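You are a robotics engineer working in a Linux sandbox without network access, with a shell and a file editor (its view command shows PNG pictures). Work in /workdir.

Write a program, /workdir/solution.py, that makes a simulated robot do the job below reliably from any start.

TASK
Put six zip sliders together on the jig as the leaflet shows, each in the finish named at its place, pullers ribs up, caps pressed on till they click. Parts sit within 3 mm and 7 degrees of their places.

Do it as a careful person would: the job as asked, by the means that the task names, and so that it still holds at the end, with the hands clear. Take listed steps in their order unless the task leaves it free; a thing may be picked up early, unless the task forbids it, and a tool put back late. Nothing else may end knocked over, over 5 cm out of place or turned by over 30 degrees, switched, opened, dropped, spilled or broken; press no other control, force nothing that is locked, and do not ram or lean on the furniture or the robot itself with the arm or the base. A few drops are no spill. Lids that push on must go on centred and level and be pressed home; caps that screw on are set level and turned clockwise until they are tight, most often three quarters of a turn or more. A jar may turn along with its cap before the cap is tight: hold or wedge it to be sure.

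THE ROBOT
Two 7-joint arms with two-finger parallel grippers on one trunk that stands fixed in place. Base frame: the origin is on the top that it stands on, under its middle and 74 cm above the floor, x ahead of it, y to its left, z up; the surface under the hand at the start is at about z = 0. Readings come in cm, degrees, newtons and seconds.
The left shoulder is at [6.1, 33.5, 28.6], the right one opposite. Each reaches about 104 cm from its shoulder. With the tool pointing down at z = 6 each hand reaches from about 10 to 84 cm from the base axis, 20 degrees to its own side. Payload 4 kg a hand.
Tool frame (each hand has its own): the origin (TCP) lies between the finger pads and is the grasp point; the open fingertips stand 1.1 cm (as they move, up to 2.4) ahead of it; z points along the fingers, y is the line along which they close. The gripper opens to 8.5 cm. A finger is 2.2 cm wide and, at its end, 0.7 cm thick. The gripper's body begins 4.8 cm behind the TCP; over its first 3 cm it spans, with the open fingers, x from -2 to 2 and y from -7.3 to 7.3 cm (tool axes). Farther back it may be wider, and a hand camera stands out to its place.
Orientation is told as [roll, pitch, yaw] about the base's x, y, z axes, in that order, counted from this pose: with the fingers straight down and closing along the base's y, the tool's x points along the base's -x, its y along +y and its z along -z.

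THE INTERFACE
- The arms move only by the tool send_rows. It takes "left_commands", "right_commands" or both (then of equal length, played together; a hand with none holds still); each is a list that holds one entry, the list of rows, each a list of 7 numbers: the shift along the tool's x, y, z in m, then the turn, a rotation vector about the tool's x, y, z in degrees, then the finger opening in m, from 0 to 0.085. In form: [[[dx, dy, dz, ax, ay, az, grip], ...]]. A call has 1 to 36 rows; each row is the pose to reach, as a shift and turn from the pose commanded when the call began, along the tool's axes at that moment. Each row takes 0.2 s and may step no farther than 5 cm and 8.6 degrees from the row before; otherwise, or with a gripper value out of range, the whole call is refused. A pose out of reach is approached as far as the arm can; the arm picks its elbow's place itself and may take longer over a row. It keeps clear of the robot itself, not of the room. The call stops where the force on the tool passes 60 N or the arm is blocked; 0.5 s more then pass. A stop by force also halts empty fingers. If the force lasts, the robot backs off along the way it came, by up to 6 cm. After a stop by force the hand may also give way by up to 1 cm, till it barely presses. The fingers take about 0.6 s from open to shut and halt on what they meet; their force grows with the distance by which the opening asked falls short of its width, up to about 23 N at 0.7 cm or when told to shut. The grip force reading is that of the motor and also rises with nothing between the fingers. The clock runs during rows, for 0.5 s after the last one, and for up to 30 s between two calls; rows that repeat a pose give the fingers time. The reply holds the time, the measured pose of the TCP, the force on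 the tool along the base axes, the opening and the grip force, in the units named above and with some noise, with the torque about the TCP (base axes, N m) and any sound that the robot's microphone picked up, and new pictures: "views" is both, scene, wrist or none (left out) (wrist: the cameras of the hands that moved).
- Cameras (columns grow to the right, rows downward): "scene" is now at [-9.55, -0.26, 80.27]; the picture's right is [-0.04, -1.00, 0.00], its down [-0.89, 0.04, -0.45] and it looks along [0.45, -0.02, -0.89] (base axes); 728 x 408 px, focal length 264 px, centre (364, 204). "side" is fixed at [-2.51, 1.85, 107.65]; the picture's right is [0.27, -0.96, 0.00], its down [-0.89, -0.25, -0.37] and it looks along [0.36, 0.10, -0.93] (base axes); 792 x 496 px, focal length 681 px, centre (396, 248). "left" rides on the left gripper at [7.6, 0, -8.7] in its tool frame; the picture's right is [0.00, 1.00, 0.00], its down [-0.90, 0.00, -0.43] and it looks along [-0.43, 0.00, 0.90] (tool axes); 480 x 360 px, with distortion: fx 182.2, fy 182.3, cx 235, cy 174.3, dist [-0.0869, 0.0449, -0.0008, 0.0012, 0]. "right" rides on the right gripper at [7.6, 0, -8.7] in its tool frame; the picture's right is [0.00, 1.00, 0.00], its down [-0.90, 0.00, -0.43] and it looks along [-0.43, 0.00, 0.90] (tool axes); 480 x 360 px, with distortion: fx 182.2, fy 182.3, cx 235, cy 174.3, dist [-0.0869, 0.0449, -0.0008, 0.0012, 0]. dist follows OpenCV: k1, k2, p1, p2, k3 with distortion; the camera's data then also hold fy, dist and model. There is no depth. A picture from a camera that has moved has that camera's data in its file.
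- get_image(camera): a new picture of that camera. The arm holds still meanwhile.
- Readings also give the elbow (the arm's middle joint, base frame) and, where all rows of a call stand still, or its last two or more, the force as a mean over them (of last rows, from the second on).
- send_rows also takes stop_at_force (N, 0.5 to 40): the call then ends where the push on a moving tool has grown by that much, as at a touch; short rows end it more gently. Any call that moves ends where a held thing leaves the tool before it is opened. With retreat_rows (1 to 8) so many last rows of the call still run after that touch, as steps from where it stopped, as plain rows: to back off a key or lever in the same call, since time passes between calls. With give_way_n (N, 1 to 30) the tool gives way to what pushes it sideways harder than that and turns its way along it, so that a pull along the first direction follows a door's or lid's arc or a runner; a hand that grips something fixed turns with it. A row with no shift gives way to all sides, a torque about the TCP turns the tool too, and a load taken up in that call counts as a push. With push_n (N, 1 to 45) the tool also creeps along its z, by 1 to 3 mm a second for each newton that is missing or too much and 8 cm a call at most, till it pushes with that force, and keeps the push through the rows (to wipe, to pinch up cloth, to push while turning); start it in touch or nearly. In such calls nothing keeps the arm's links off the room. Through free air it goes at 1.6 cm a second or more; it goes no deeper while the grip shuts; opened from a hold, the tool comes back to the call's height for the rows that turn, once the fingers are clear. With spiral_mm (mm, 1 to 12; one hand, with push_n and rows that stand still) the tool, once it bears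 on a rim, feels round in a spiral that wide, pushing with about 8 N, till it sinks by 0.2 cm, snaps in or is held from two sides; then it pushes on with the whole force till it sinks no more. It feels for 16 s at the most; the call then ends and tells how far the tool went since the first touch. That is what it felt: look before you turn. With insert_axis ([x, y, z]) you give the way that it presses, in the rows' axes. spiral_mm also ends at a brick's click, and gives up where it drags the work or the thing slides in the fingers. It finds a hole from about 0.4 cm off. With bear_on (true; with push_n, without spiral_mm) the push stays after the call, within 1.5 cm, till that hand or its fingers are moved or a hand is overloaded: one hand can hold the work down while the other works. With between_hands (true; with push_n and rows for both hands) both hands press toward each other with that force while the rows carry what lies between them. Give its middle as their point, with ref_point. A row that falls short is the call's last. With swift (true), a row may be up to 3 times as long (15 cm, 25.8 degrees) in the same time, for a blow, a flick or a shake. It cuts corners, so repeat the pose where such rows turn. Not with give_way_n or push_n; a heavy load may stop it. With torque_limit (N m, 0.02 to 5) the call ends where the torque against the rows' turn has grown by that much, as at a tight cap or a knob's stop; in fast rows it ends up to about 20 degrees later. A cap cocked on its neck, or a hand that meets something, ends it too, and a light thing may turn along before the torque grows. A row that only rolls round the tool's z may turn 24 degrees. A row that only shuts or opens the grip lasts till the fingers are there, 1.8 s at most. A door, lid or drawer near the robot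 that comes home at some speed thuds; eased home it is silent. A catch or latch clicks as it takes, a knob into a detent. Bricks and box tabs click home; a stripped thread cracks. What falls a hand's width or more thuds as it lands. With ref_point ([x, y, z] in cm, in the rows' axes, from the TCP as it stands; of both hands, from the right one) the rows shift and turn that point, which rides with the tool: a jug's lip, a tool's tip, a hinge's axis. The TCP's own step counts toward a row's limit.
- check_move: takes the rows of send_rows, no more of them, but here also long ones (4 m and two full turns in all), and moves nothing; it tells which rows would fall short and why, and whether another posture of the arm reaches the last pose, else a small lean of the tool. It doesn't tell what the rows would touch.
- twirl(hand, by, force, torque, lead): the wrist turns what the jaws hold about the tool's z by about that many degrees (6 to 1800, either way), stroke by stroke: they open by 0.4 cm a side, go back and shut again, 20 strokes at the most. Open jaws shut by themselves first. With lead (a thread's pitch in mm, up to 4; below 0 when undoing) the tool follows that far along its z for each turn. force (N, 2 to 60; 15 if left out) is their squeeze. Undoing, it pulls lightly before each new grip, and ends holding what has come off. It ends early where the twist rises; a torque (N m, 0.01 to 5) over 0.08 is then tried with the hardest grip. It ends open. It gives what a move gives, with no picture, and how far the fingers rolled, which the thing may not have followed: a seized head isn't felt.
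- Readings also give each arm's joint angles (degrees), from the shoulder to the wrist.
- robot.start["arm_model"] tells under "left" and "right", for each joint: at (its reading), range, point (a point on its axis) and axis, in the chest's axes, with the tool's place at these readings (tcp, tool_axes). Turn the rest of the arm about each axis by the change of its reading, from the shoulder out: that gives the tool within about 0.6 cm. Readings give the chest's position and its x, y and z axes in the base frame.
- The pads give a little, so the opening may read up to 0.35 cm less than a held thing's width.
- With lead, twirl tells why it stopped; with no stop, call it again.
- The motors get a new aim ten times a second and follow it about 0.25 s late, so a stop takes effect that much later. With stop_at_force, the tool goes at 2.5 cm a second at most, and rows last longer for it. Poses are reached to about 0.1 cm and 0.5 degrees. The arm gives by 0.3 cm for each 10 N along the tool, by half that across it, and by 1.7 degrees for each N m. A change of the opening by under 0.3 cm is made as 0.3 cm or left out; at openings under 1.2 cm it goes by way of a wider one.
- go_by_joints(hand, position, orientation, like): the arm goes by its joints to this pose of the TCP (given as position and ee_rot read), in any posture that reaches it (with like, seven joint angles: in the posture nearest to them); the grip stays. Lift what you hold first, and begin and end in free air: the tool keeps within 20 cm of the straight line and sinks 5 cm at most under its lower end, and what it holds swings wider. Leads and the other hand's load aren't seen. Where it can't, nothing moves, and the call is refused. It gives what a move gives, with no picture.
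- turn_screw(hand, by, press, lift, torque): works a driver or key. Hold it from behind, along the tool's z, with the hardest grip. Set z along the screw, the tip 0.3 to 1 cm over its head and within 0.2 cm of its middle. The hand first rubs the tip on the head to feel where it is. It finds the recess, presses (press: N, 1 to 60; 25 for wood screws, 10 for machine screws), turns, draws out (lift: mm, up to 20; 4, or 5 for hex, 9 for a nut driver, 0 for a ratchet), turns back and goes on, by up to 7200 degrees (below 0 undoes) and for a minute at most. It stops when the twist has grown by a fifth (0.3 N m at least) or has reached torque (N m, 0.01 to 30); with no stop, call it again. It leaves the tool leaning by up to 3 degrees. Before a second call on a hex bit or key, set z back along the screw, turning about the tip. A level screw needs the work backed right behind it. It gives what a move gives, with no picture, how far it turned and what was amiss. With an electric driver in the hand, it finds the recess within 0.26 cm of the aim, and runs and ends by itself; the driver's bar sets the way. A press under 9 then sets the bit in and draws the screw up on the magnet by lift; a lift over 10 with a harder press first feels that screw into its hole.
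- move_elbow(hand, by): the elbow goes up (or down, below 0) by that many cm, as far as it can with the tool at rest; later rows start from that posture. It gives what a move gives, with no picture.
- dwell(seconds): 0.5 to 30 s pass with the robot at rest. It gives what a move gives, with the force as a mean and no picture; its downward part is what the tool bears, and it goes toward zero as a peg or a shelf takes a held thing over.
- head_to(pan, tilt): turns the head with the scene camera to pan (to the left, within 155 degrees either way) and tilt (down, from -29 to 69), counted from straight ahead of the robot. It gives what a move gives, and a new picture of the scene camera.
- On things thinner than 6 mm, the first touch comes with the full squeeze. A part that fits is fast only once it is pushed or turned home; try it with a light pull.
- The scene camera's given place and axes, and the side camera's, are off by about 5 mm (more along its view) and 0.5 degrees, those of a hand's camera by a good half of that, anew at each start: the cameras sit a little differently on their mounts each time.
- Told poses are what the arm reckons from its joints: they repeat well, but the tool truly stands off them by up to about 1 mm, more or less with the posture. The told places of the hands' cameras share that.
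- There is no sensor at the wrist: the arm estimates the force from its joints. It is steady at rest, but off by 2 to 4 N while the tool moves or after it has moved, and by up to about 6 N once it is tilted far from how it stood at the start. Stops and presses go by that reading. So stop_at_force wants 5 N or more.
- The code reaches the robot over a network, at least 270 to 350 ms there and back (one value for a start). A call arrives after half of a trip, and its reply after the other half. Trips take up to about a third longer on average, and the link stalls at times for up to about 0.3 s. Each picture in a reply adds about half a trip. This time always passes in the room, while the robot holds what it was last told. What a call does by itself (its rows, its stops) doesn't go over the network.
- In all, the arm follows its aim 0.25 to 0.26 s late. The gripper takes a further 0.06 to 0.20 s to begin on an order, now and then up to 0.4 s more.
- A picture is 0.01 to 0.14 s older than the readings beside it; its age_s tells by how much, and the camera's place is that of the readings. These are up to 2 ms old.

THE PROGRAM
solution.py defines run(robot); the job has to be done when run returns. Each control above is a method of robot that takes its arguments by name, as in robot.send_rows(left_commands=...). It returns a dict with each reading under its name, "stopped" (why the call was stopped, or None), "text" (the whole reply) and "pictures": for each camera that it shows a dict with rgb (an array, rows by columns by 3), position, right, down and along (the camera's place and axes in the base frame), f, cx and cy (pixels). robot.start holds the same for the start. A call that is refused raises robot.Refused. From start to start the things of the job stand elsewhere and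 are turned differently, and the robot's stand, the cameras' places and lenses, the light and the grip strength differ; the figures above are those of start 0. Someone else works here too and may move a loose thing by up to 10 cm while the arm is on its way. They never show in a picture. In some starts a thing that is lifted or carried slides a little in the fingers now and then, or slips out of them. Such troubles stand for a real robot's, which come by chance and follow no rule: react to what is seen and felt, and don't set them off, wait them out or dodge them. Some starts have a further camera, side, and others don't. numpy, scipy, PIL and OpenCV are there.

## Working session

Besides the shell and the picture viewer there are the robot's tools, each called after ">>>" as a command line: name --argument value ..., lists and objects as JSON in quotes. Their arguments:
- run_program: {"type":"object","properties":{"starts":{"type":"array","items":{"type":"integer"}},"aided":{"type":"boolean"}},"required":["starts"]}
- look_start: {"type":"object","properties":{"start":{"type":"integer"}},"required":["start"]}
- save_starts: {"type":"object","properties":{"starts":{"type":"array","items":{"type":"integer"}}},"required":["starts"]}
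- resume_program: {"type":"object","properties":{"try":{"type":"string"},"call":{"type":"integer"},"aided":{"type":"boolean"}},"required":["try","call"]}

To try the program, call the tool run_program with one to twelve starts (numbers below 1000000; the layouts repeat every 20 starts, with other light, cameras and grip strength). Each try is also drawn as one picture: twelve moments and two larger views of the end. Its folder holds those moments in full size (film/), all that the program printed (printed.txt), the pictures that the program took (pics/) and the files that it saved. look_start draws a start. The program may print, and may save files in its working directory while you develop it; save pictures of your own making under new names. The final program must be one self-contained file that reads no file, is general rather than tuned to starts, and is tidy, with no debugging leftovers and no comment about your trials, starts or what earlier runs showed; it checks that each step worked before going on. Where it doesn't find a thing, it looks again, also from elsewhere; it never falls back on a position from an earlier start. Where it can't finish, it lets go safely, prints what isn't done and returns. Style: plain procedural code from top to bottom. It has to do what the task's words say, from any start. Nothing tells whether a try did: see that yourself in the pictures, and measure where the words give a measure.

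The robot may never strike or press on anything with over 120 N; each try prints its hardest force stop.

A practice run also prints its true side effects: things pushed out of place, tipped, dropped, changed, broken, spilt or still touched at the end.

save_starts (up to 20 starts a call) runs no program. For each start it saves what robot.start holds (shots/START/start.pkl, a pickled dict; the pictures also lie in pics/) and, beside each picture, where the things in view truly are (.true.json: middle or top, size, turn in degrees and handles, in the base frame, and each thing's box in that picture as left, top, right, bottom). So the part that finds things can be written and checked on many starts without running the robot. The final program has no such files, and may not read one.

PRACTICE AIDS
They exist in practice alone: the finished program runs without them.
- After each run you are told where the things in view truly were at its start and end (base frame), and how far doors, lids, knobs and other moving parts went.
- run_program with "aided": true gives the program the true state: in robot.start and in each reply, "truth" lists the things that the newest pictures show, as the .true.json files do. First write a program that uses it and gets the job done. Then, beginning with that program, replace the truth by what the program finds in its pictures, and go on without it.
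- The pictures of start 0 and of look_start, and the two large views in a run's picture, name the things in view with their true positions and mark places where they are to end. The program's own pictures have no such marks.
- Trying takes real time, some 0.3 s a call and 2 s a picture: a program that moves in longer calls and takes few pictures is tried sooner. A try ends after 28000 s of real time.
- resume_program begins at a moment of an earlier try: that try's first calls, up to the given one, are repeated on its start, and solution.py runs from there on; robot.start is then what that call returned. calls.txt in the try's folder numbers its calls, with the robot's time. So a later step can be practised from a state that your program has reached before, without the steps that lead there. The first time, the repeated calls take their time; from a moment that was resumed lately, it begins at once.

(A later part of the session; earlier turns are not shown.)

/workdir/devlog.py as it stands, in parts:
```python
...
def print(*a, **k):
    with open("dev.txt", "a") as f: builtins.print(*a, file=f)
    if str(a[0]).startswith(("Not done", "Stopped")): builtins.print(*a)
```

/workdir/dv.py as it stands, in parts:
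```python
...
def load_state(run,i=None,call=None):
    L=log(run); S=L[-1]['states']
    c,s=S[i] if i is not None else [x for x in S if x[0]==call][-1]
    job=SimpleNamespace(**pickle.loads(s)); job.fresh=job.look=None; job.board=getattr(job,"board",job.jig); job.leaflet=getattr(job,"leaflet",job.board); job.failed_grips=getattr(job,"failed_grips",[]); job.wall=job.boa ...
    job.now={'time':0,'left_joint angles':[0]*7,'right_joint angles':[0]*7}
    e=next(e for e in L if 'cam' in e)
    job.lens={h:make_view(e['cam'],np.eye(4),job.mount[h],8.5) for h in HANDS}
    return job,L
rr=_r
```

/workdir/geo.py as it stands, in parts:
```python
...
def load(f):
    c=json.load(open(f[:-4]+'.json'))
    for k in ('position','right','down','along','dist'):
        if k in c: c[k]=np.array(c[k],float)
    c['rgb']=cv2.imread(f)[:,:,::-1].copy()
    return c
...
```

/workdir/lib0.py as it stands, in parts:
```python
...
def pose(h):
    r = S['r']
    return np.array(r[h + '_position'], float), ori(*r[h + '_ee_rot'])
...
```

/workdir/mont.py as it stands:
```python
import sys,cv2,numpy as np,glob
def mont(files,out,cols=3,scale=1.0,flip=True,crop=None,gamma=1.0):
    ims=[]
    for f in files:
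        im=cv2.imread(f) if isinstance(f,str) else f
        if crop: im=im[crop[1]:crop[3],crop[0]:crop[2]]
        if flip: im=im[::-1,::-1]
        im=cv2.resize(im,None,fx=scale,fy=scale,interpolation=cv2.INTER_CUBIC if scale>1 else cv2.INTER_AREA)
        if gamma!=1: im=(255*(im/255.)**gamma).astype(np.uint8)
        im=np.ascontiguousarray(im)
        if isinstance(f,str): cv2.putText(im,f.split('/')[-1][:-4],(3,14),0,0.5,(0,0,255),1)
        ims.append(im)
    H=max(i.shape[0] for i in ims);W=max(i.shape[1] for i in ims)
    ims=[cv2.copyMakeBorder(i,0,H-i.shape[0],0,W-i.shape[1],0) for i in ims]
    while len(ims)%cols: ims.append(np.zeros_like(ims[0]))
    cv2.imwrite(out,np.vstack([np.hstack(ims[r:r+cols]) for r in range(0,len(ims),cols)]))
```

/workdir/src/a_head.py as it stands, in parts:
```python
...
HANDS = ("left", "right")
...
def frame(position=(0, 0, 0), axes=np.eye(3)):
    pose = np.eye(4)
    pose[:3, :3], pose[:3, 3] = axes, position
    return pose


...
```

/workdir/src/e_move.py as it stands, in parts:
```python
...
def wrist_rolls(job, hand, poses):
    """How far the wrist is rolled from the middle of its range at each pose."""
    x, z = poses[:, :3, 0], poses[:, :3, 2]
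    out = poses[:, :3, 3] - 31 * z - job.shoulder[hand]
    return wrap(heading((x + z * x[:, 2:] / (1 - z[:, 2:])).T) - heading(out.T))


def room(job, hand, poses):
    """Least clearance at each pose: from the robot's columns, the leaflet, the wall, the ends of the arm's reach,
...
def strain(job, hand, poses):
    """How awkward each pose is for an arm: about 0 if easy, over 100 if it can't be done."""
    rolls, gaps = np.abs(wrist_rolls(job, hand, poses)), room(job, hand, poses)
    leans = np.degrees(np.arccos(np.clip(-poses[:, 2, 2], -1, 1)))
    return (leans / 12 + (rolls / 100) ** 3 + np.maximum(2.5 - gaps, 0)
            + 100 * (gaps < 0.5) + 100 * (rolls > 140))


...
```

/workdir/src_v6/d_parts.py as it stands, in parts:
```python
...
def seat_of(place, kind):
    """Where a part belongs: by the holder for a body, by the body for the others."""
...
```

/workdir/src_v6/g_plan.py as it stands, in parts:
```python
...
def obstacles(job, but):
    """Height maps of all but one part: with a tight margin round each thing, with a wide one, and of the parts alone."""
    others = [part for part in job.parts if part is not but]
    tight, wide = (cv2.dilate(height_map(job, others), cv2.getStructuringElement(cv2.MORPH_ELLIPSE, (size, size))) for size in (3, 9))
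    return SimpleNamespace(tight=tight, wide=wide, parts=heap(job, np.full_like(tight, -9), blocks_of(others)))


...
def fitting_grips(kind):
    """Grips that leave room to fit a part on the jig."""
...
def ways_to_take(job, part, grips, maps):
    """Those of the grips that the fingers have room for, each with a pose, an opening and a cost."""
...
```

```bash
cd /workdir; cat > t60.py <<'E'
from dv import *
job,L=load_state('runs/034_start161',call=385)
place=job.places[4]
part=[p for p in job.parts if p.kind=='puller' and not p.seated and p.finish=='silver'][0]
print(vars(part))
maps=obstacles(job,part)
grips=fitting_grips('puller')
ways=ways_to_take(job,part,grips,maps)
print(len(grips),len(ways))
for w in ways:
    for h in HANDS:
        print(h,rr(w.pose[:3,3]),rr(w.pose[:3,0]),rr(w.cost),w.opening,rr(strain(job,h,w.pose[None])),rr(strain(job,h,w.pose[None]@frame((0,0,-3.5)))),rr(room(job,h,w.pose[None])),rr(strain(job,h,(seat_of(place,'puller')@w.grip)[None])),rr(wrist_rolls(job,h,w.pose[None])))
print(rr(job.leaflet),rr(job.jig))
E
python t60.py
```

```text
(no output)
```

```bash
cd /workdir; cat dev.txt | tail -30; rm dev.txt; cat >> dv.py <<'E'
print=builtins.print
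E
python t60.py
```

```text
{'kind': 'puller', 'finish': 'silver', 'pose': array([[ 1.  , -0.  ,  0.  , 39.67],
       [ 0.  ,  1.  ,  0.  , 11.56],
       [-0.  , -0.  ,  1.  ,  1.76],
       [ 0.  ,  0.  ,  0.  ,  1.  ]]), 'flat': True, 'trust': np.float64(2.9540916001682516), 'ribs': 'up', 'hand': 'left', 'seated': False, 'confirmed': False, 'regrip': False, 'failures': 0, 'misses': 0, 'grip': array([[-0.  , -1.  ,  0.  ,  0.  ],
       [-0.97,  0.  ,  0.26,  0.01],
       [-0.26,  0.  , -0.97,  1.53],
       [ 0.  ,  0.  ,  0.  ,  1.  ]])}
12 10
left [40.08, 11.56, 4.02] [0.97, 0.0, -0.26] 0.0 3.3 [103.97] [3.01] [-0.2] [1.41] [27.35]
right [40.08, 11.56, 4.02] [0.97, 0.0, -0.26] 0.0 3.3 [104.06] [3.09] [-0.2] [1.3] [-46.91]
left [40.08, 11.56, 4.17] [0.97, 0.0, -0.26] 2.0 3.3 [103.9] [2.94] [-0.12] [1.41] [27.35]
right [40.08, 11.56, 4.17] [0.97, 0.0, -0.26] 2.0 3.3 [103.98] [3.02] [-0.12] [1.3] [-46.91]
left [40.08, 11.56, 4.37] [0.97, 0.0, -0.26] 4.0 3.3 [103.79] [2.83] [-0.02] [1.41] [27.35]
right [40.08, 11.56, 4.37] [0.97, 0.0, -0.26] 4.0 3.3 [103.88] [2.91] [-0.02] [1.3] [-46.91]
left [39.53, 11.56, 4.17] [0.97, 0.0, -0.26] 2.55 3.3 [103.42] [2.47] [0.35] [1.41] [27.66]
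right [39.53, 11.56, 4.17] [0.97, 0.0, -0.26] 2.55 3.3 [103.51] [2.55] [0.35] [1.3] [-47.29]
left [39.53, 11.56, 4.37] [0.97, 0.0, -0.26] 4.55 3.3 [103.32] [2.36] [0.45] [1.41] [27.66]
right [39.53, 11.56, 4.37] [0.97, 0.0, -0.26] 4.55 3.3 [103.41] [2.45] [0.45] [1.3] [-47.29]
left [40.08, 11.56, 4.02] [-0.97, -0.0, 0.26] 0.0 3.3 [104.81] [104.84] [5.31] [3.26] [-152.65]
right [40.08, 11.56, 4.02] [-0.97, -0.0, 0.26] 0.0 3.3 [3.61] [3.64] [5.31] [104.14] [133.09]
left [40.08, 11.56, 4.17] [-0.97, -0.0, 0.26] 2.0 3.3 [104.81] [104.84] [5.38] [3.26] [-152.65]
right [40.08, 11.56, 4.17] [-0.97, -0.0, 0.26] 2.0 3.3 [3.61] [3.64] [5.38] [104.14] [133.09]
left [40.08, 11.56, 4.37] [-0.97, -0.0, 0.26] 4.0 3.3 [104.81] [104.84] [5.41] [3.26] [-152.65]
right [40.08, 11.56, 4.37] [-0.97, -0.0, 0.26] 4.0 3.3 [3.61] [3.64] [5.41] [104.14] [133.09]
left [39.53, 11.56, 4.17] [-0.97, -0.0, 0.26] 2.55 3.3 [104.79] [104.82] [5.85] [3.23] [-152.34]
right [39.53, 11.56, 4.17] [-0.97, -0.0, 0.26] 2.55 3.3 [3.59] [3.62] [5.85] [104.11] [132.71]
left [39.53, 11.56, 4.37] [-0.97, -0.0, 0.26] 4.55 3.3 [104.79] [104.82] [5.96] [3.23] [-152.34]
right [39.53, 11.56, 4.37] [-0.97, -0.0, 0.26] 4.55 3.3 [3.59] [3.62] [5.96] [104.11] [132.71]
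[[1.0, -0.0, 0.0, 27.55], [0.0, 1.0, -0.0, -0.99], [-0.0, 0.0, 1.0, 1.9], [0.0, 0.0, 0.0, 1.0]] [[1.0, 0.0, -0.0, 27.82], [-0.0, 1.0, -0.0, -1.5], [0.0, 0.0, 1.0, 1.9], [0.0, 0.0, 0.0, 1.0]]
{'kind': 'puller', 'finish': 'silver', 'pose': array([[ 1.  , -0.  ,  0.  , 39.67],
       [ 0.  ,  1.  ,  0.  , 11.56],
       [-0.  , -0.  ,  1.  ,  1.76],
       [ 0.  ,  0.  ,  0.  ,  1.  ]]), 'flat': True, 'trust': np.float64(2.9540916001682516), 'ribs': 'up', 'hand': 'left', 'seated': False, 'confirmed': False, 'regrip': False, 'failures': 0, 'misses': 0, 'grip': array([[-0.  , -1.  ,  0.  ,  0.  ],
       [-0.97,  0.  ,  0.26,  0.01],
       [-0.26,  0.  , -0.97,  1.53],
       [ 0.  ,  0.  ,  0.  ,  1.  ]])}
12 10
left [40.08, 11.56, 4.02] [0.97, 0.0, -0.26] 0.0 3.3 [103.97] [3.01] [-0.2] [1.41] [27.35]
right [40.08, 11.56, 4.02] [0.97, 0.0, -0.26] 0.0 3.3 [104.06] [3.09] [-0.2] [1.3] [-46.91]
left [40.08, 11.56, 4.17] [0.97, 0.0, -0.26] 2.0 3.3 [103.9] [2.94] [-0.12] [1.41] [27.35]
right [40.08, 11.56, 4.17] [0.97, 0.0, -0.26] 2.0 3.3 [103.98] [3.02] [-0.12] [1.3] [-46.91]
left [40.08, 11.56, 4.37] [0.97, 0.0, -0.26] 4.0 3.3 [103.79] [2.83] [-0.02] [1.41] [27.35]
right [40.08, 11.56, 4.37] [0.97, 0.0, -0.26] 4.0 3.3 [103.88] [2.91] [-0.02] [1.3] [-46.91]
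left [39.53, 11.56, 4.17] [0.97, 0.0, -0.26] 2.55 3.3 [103.42] [2.47] [0.35] [1.41] [27.66]
right [39.53, 11.56, 4.17] [0.97, 0.0, -0.26] 2.55 3.3 [103.51] [2.55] [0.35] [1.3] [-47.29]
left [39.53, 11.56, 4.37] [0.97, 0.0, -0.26] 4.55 3.3 [103.32] [2.36] [0.45] [1.41] [27.66]
right [39.53, 11.56, 4.37] [0.97, 0.0, -0.26] 4.55 3.3 [103.41] [2.45] [0.45] [1.3] [-47.29]
left [40.08, 11.56, 4.02] [-0.97, -0.0, 0.26] 0.0 3.3 [104.81] [104.84] [5.31] [3.26] [-152.65]
right [40.08, 11.56, 4.02] [-0.97, -0.0, 0.26] 0.0 3.3 [3.61] [3.64] [5.31] [104.14] [133.09]
left [40.08, 11.56, 4.17] [-0.97, -0.0, 0.26] 2.0 3.3 [104.81] [104.84] [5.38] [3.26] [-152.65]
right [40.08, 11.56, 4.17] [-0.97, -0.0, 0.26] 2.0 3.3 [3.61] [3.64] [5.38] [104.14] [133.09]
left [40.08, 11.56, 4.37] [-0.97, -0.0, 0.26] 4.0 3.3 [104.81] [104.84] [5.41] [3.26] [-152.65]
right [40.08, 11.56, 4.37] [-0.97, -0.0, 0.26] 4.0 3.3 [3.61] [3.64] [5.41] [104.14] [133.09]
left [39.53, 11.56, 4.17] [-0.97, -0.0, 0.26] 2.55 3.3 [104.79] [104.82] [5.85] [3.23] [-152.34]
right [39.53, 11.56, 4.17] [-0.97, -0.0, 0.26] 2.55 3.3 [3.59] [3.62] [5.85] [104.11] [132.71]
left [39.53, 11.56, 4.37] [-0.97, -0.0, 0.26] 4.55 3.3 [104.79] [104.82] [5.96] [3.23] [-152.34]
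right [39.53, 11.56, 4.37] [-0.97, -0.0, 0.26] 4.55 3.3 [3.59] [3.62] [5.96] [104.11] [132.71]
[[1.0, -0.0, 0.0, 27.55], [0.0, 1.0, -0.0, -0.99], [-0.0, 0.0, 1.0, 1.9], [0.0, 0.0, 0.0, 1.0]] [[1.0, 0.0, -0.0, 27.82], [-0.0, 1.0, -0.0, -1.5], [0.0, 0.0, 1.0, 1.9], [0.0, 0.0, 0.0, 1.0]]
```

```bash
cd /workdir; for r in runs/034_*; do echo "$r $(grep '^jig' $r/dev.txt | cut -c1-60) :: $(grep 'PLAN.*puller' $r/dev.txt | head -7 | sed -E 's/.*(left|right) w([0-9.]+) o[0-9.]+ cost ([0-9.]+) lean ([0-9]+) (FIT|stop).*/\1 \3 \5;/' | tr '\n' ' ')"; done; for r in runs/032_*; do echo "$r $(grep '^jig' $r/printed.txt | cut -c1-60) :: $(grep 'PLAN.*puller' $r/printed.txt | head -7 | sed -E 's/.*(left|right) w([0-9.]+) o[0-9.]+ cost ([0-9.]+) lean ([0-9]+) (FIT|stop).*/\1 \3 \5;/' | tr '\n' ' ')"; done; cat src/c_find.py
```

```text
runs/034_start160 jig [32.78, 3.56, 1.9] leaflet [0.3, 0.1, -0.0] ['g', 'b', ' :: left 6.5 FIT; left 6.7 FIT; left 6.5 FIT; left 6.8 FIT; left 6.8 FIT; left 6.8 FIT; 
runs/034_start161 jig [27.82, -1.5, 1.9] leaflet [-0.3, 0.5, -0.0] ['g', 'b',  :: left 9.1 FIT; left 9.2 FIT; left 9.2 FIT; left 9.1 FIT; left 12.0 stop; left 12.0 stop; left 12.0 stop; 
runs/034_start163 jig [32.67, 3.6, 1.9] leaflet [0.1, 1.7, -0.0] ['g', 'b', 's :: left 6.8 FIT; left 6.8 FIT; left 6.8 FIT; left 7.8 FIT; left 8.9 FIT; left 8.8 FIT; left 13.0 stop; 
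runs/034_start164 jig [32.79, -6.46, 1.9] leaflet [0.1, -0.6, -0.0] ['g', 'b', :: left 8.7 FIT; left 6.9 FIT; left 8.8 FIT; right 9.5 FIT; right 11.6 stop; right 3.6 FIT; left 8.8 FIT; 
runs/034_start165 jig [27.78, 8.48, 1.9] leaflet [0.3, -4.8, -0.0] ['g', 'b',  :: left 6.5 FIT; left 6.6 FIT; left 6.5 FIT; left 6.6 FIT; left 8.6 FIT; left 6.6 FIT; 
runs/034_start166 jig [32.77, -6.5, 1.9] leaflet [0.3, 0.1, -0.0] ['g', 'b', ' :: left 6.6 FIT; left 6.7 FIT; left 6.6 FIT; right 7.7 FIT; right 18.5 stop; right 8.4 FIT; left 5.2 FIT; 
runs/034_start167 jig [32.79, -6.47, 1.9] leaflet [0.3, -0.1, -0.0] ['g', 'b', :: left 6.5 FIT; left 6.6 FIT; left 6.6 FIT; right 7.5 FIT; left 6.7 FIT; left 6.7 FIT; 
runs/034_start169 jig [27.72, -1.55, 1.9] leaflet [0.3, -2.0, -0.0] ['g', 'b', :: right 7.8 FIT; left 6.8 FIT; left 6.7 FIT; left 6.7 FIT; left 6.9 FIT; left 8.7 FIT; 
runs/034_start172 jig [32.76, 3.47, 1.9] leaflet [0.3, 0.0, -0.0] ['g', 'b', ' :: left 6.5 FIT; left 6.5 FIT; left 6.6 FIT; left 6.6 FIT; left 6.7 FIT; left 6.6 FIT; 
runs/034_start175 jig [32.77, -6.56, 1.9] leaflet [0.3, -7.7, -0.0] ['g', 'b', :: left 6.6 FIT; left 6.8 FIT; left 6.7 FIT; right 7.5 FIT; left 8.7 FIT; left 8.6 FIT; 
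runs/034_start176 jig [32.75, 3.64, 1.9] leaflet [0.1, 1.5, -0.0] ['g', 'b', ' :: left 8.5 FIT; left 6.8 FIT; left 6.6 FIT; left 9.1 FIT; left 7.1 FIT; left 8.9 FIT; 
runs/034_start179 jig [32.78, -6.56, 1.9] leaflet [-0.0, -2.7, -0.0] ['g', 'b' :: left 6.9 FIT; left 7.0 FIT; left 8.9 FIT; right 8.0 FIT; left 8.9 FIT; left 9.0 FIT; 
runs/032_start142 jig [32.74, -6.47, 1.9] leaflet [0.0, 2.2, -0.0] ['g', 'b',  :: left 8.8 FIT; left 7.0 FIT; left 7.1 FIT; right 7.8 FIT; left 8.8 FIT; left 9.4 FIT; 
runs/032_start143 jig [32.8, 3.53, 1.9] leaflet [0.2, 2.1, -0.0] ['g', 'b', 's :: left 6.5 FIT; left 8.5 FIT; left 6.5 FIT; left 8.6 FIT; left 8.6 FIT; left 8.6 FIT; 
runs/032_start147 jig [32.82, -6.49, 1.9] leaflet [0.4, -0.2, -0.0] ['g', 'b', :: left 4.5 FIT; left 6.5 FIT; left 6.6 FIT; right 7.3 FIT; left 6.6 FIT; left 6.5 FIT; 
runs/032_start148 jig [27.83, -1.42, 1.9] leaflet [0.3, -0.4, -0.0] ['g', 'b', :: left 4.6 FIT; left 6.6 FIT; left 6.7 FIT; left 8.6 FIT; left 8.8 FIT; left 8.6 FIT; 
runs/032_start150 jig [32.82, -11.46, 1.9] leaflet [0.3, -8.1, -0.0] ['g', 'b' :: left 6.6 FIT; left 6.6 FIT; left 6.6 FIT; right 7.5 FIT; right 7.4 FIT; left 9.2 FIT; 
runs/032_start151 jig [32.7, -1.43, 1.9] leaflet [0.4, 0.0, -0.0] ['g', 'b', ' :: left 6.5 FIT; left 6.7 FIT; left 6.6 FIT; left 6.8 FIT; left 7.5 FIT; left 6.6 FIT; 
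runs/032_start153 jig [32.78, -11.49, 1.9] leaflet [0.3, -2.7, -0.0] ['g', 'b' :: left 6.6 FIT; left 8.6 FIT; left 6.9 FIT; right 7.5 FIT; right 7.5 FIT; left 8.9 FIT; 
runs/032_start154 jig [32.77, 3.41, 1.9] leaflet [-0.1, 0.7, -0.0] ['g', 'b',  :: left 7.0 FIT; left 7.0 FIT; left 7.0 FIT; left 7.1 FIT; left 9.0 FIT; left 8.9 FIT; right 19.9 stop; 
runs/032_start157 jig [32.67, -6.55, 1.9] leaflet [0.1, -3.0, 0.0] ['g', 'b',  :: left 6.9 FIT; left 6.9 FIT; left 8.6 FIT; right 7.9 FIT; left 8.9 FIT; left 8.8 FIT; 
runs/032_start158 jig [27.75, 3.53, 1.9] leaflet [0.0, 3.4, -0.0] ['g', 'b', ' :: left 8.7 FIT; left 6.9 FIT; left 6.9 FIT; left 8.9 FIT; left 9.0 FIT; left 8.9 FIT; 


# ---------------------------------------------------------------- the camera, the jig and its labels

def find_mount(pictures):
    """Where a camera truly sits on its hand, from the open pads in its pictures."""
    views = [make_view(picture, np.eye(4), frame(CAMERA_AT, CAMERA_AXES), 8.5) for picture in pictures]
    for view in views:
        view.free[:] = 1
    fits = [fit(OPEN_PADS, frame(start), views, (0.5, 0.5, 0.5, 0.01, 0.01, 0.01), nothing, (3, 2, 1.2, 0.8))
            for start in product((-0.5, -0.17, 0.17, 0.5), (-0.4, 0, 0.4), (-0.4, 0, 0.4))]
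    return frame(CAMERA_AT - max(fits, key=lambda found: found.score).pose[:3, 3], CAMERA_AXES)


def grid(xs, ys, z):
    return np.stack(np.broadcast_arrays(xs[:, None], ys, z), axis=-1)


def overhead(views, images, masks, points):
    """The weighted mean of what the views show at these points, and the weight behind it."""
    total, weight = 0.0, 0.0
    for view, image, mask in zip(views, images, masks):
        pixels = project(view, points)
        sight = view.pose[:3, 3] - points
        share = (sample(mask, pixels) > 0.9) * (sight[..., 2] / np.linalg.norm(sight, axis=-1)) ** 3
        total, weight = total + share * sample(image, pixels), weight + share
    return (total / np.maximum(weight, 1e-6)).astype(np.float32), weight


def fit_jig(pose, views):
    return fit(JIG, pose, views, (1, 1, 0.001, 0.001, 0.001, 2), nothing)


def find_jig(views):
    """The jig's pose, from its blue plate and its holders; None if it isn't seen."""
    points = grid(np.arange(8, 64, 0.2), np.arange(-55, 55, 0.2), PLATE_TOP)
    blues = [np.log((view.rgb[..., 2] + np.float32(8)) / (view.rgb[..., 0] + np.float32(8))) for view in views]
    blue = overhead(views, blues, [view.free for view in views], points)[0]
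    plate = cv2.morphologyEx((blue > np.percentile(blue, (50, 97)).mean()).astype(np.uint8), cv2.MORPH_OPEN, np.ones((5, 5)))
    outlines = cv2.findContours(plate, cv2.RETR_EXTERNAL, cv2.CHAIN_APPROX_SIMPLE)[0]
    if not outlines:
        return None
    corners = cv2.boxPoints(cv2.minAreaRect(max(outlines, key=cv2.contourArea)))[:, ::-1] * 0.2 + points[0, 0, :2]
    short = min(corners[1] - corners[0], corners[2] - corners[1], key=np.linalg.norm)
    pose = frame((*corners.mean(0), PLATE_TOP), turn(z=heading(short * np.sign(short[0])))) @ frame((-np.mean(PLATE[:2]), 0, 0))
    views = [view for view in views if apart(view.pose[:3, 3], pose[:3, 3]) < 32]
    found = max((fit_jig(shifted(pose, x, y), views) for x in (-0.5, 0, 0.5) for y in (-1, 0, 1)), key=lambda found: found.score)
    return found.pose if max(found.shares, default=0) > 0.5 else None


def find_leaflet(jig, views):
    """The leaflet's pose: it stands behind the board, but not always in the middle."""
    fits = [fit(LEAFLET, jig @ frame((0, y, 0)), views, (0.5, 0.5, 0.001, 0.001, 0.001, 0.1), nothing, (3, 1.5)) for y in np.arange(-14, 14, 0.5)]
    return max(fits, key=lambda found: found.score).pose


def strokes(patch):
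    return cv2.GaussianBlur(patch, (0, 0), 1.5) - cv2.GaussianBlur(patch, (0, 0), 3.5)


def read_label(jig, views, y):
    """The finish named in front of the holder at y, and by how much that word suits better than the next."""
    points = apply(jig, grid(LABEL_X + np.arange(0.95, -0.85, -0.04), y + np.arange(2.8, -2.8, -0.04), 0.0))
    seen = strokes(np.log(overhead(views, [view.grey for view in views], [view.free for view in views], points)[0] + 10))
    likeness = {}
    for word in ("gold", "silver", "black"):
        canvas = cv2.putText(np.zeros((90, 330), np.uint8), word.upper(), (10, 70), cv2.FONT_HERSHEY_SIMPLEX, 2.4, 255, 9)
        left, top, length, height = cv2.boundingRect(canvas)
        sizes = [cv2.resize(np.float32(canvas[top:top + height, left:left + length]), (96, tall), interpolation=cv2.INTER_AREA) for tall in (19, 22, 25)]
        likeness[word] = max(cv2.matchTemplate(seen, strokes(cv2.GaussianBlur(np.pad(letters, 4), (0, 0), 1.5)), cv2.TM_CCOEFF_NORMED).max()
                             for letters in sizes)
    print(y, {k: round(float(v), 2) for k, v in likeness.items()})  #dev
    *_, second, best = sorted(likeness, key=likeness.get)
    return best, likeness[best] - likeness[second]
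```

```bash
cd /workdir; ls shots | head -30; python - <<'E'
import json,glob
for s in range(20):
    seen={}
    for f in glob.glob(f'shots/{s}/pics/*.true.json')+glob.glob(f'shots/start{s}/pics/*.true.json'):
        d=json.load(open(f))
        for t in (d if isinstance(d,list) else d.get('things',d)):
            if isinstance(t,dict) and not any(k in t['name'] for k in('body','puller','cap')): seen[t['name']]=t
    print(s,{k:(v.get('centre') or v.get('top'),v.get('yaw')) for k,v in seen.items()})
E
ls runs/034_start161; grep -h "^jig" runs/0[12]*/printed.txt | cut -c1-60 | sort | head -80
```

```text
0
1
10
11
12
13
14
15
16
17
18
19
2
3
4
5
6
7
8
9
0 {}
1 {}
2 {}
3 {}
4 {}
5 {}
6 {}
7 {}
8 {}
9 {}
10 {}
11 {}
12 {}
13 {}
14 {}
15 {}
16 {}
17 {}
18 {}
19 {}
calls.txt
dev.txt
film
film.png
log.pkl
pics
printed.txt
solution.py
jig [27.71, 3.6, 1.9] leaflet [0.1, 3.1, -0.0] ['g', 'b', 's
jig [27.72, -1.43, 1.9] leaflet [-0.4, 2.1, -0.0] ['g', 'b',
jig [27.74, -1.53, 1.9] ['g', 'b', 's', 'b', 's', 'g'] t 632
jig [27.74, 8.59, 1.9] leaflet [0.4, -4.0, -0.0] ['g', 'b', 
jig [27.75, 8.52, 1.9] leaflet [0.4, -4.5, -0.0] ['g', 'b', 
jig [27.75, 8.54, 1.9] leaflet [0.4, -3.8, -0.0] ['g', 'b', 
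jig [27.76, -1.37, 1.9] leaflet [-0.2, 0.4, -0.0] ['g', 'b',
jig [27.76, -1.47, 1.9] leaflet [-0.3, 0.4, -0.0] ['g', 'b',
jig [27.76, -1.55, 1.9] leaflet [0.1, 0.1, -0.0] ['g', 'b', 
jig [27.76, 3.46, 1.9] leaflet [0.0, 3.1, -0.0] ['g', 'b', '
jig [27.77, -1.42, 1.9] leaflet [0.3, -1.8, -0.0] ['g', 'b',
jig [27.78, -1.46, 1.9] leaflet [0.3, -2.0, -0.0] ['g', 'b',
jig [27.78, 3.6, 1.9] leaflet [0.2, 3.0, -0.0] ['g', 'b', 's
jig [27.78, 8.51, 1.9] leaflet [0.3, -3.8, -0.0] ['g', 'b', 
jig [27.79, -1.47, 1.9] leaflet [0.3, -1.8, -0.0] ['g', 'b',
jig [27.79, -1.51, 1.9] leaflet [0.4, -2.0, -0.0] ['g', 'b',
jig [27.79, -1.52, 1.9] leaflet [-0.1, 0.2, -0.0] ['g', 'b',
jig [27.79, -1.55, 1.9] leaflet [0.2, 0.3, -0.0] ['g', 'b', 
jig [27.83, 8.63, 1.9] ['g', 'b', 's', 'b', 's', 'g'] t 618.
jig [32.7, 3.6, 1.9] leaflet [0.1, 1.5, -0.0] ['g', 'b', 's'
jig [32.72, 3.64, 1.9] leaflet [0.1, 1.7, 0.0] ['g', 'b', 's
jig [32.73, -6.47, 1.9] leaflet [0.1, -2.5, -0.0] ['g', 'b',
jig [32.73, -6.47, 1.9] leaflet [0.3, -0.1, -0.0] ['g', 'b',
jig [32.73, -6.53, 1.9] leaflet [-0.0, -0.3, -0.0] ['g', 'b'
jig [32.73, 3.52, 1.9] leaflet [0.3, -0.0, -0.0] ['g', 'b', 
jig [32.73, 3.55, 1.9] leaflet [0.2, 1.7, 0.0] ['g', 'b', 's
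jig [32.74, 3.43, 1.9] leaflet [-0.1, 0.4, -0.0] ['g', 'b', 
jig [32.74, 3.48, 1.9] leaflet [-0.0, 1.4, -0.0] ['g', 'b', 
jig [32.75, -11.51, 1.9] leaflet [0.3, -2.6, -0.0] ['g', 'b'
jig [32.75, -6.49, 1.9] leaflet [0.3, -7.8, -0.0] ['g', 'b',
jig [32.75, 3.47, 1.9] leaflet [0.2, 2.0, -0.0] ['g', 'b', '
jig [32.76, -6.45, 1.9] leaflet [0.2, -7.9, -0.0] ['g', 'b',
jig [32.76, 3.41, 1.9] leaflet [0.3, -0.0, -0.0] ['g', 'b', 
jig [32.76, 3.58, 1.9] leaflet [0.1, 0.5, -0.0] ['g', 'b', '
jig [32.76, 3.62, 1.9] leaflet [0.3, -0.0, -0.0] ['g', 'b', 
jig [32.77, -1.33, 1.9] leaflet [0.4, -0.1, 0.0] ['g', 'b', 
jig [32.77, -6.47, 1.9] leaflet [0.1, -3.0, 0.0] ['g', 'b', 
jig [32.77, 3.48, 1.9] leaflet [0.4, 0.1, -0.0] ['g', 'b', '
jig [32.78, -6.49, 1.9] leaflet [0.1, 2.1, -0.0] ['g', 'b', 
jig [32.78, -6.56, 1.9] leaflet [0.0, -0.2, -0.0] ['g', 'b',
jig [32.78, 3.54, 1.9] leaflet [0.3, 0.0, -0.0] ['g', 'b', '
jig [32.8, -6.48, 1.9] leaflet [0.4, -0.1, -0.0] ['g', 'b', 
jig [32.82, -6.34, 1.9] ['g', 'b', 's', 'b', 's', 'g'] t 243
jig [32.82, -6.43, 1.9] leaflet [0.1, -1.9, -0.0] ['g', 'b',
jig [32.82, -6.57, 1.9] leaflet [0.1, -3.2, 0.0] ['g', 'b', 
jig [32.82, 3.52, 1.9] leaflet [0.3, -0.1, -0.0] ['g', 'b', 
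jig [32.83, -6.46, 1.9] ['g', 'b', 's', 'b', 's', 'g'] t 245
jig [32.83, 3.44, 1.9] ['g', 'b', 's', 'b', 's', 'g'] t 472.
jig [32.83, 3.44, 1.9] leaflet [0.3, 0.2, -0.0] ['s', 'b', '
jig [32.84, -1.37, 1.9] leaflet [0.4, -0.2, -0.0] ['g', 'b',
jig [32.84, -6.34, 1.9] ['g', 'b', 's', 'b', 's', 'g'] t 276
jig [32.84, -6.49, 1.9] ['g', 'b', 's', 'b', 's', 'g'] t 239
jig [32.86, -11.42, 1.9] leaflet [0.4, -8.3, -0.0] ['g', 'b'
jig [32.86, -6.44, 1.9] leaflet [0.3, -0.0, -0.0] ['g', 'b',
jig [32.9, -11.38, 1.9] ['g', 'b', 's', 'b', 's', 'g'] t 584
jig [32.94, -6.47, 1.9] ['g', 'b', 's', 'b', 's', 'g'] t 403
```

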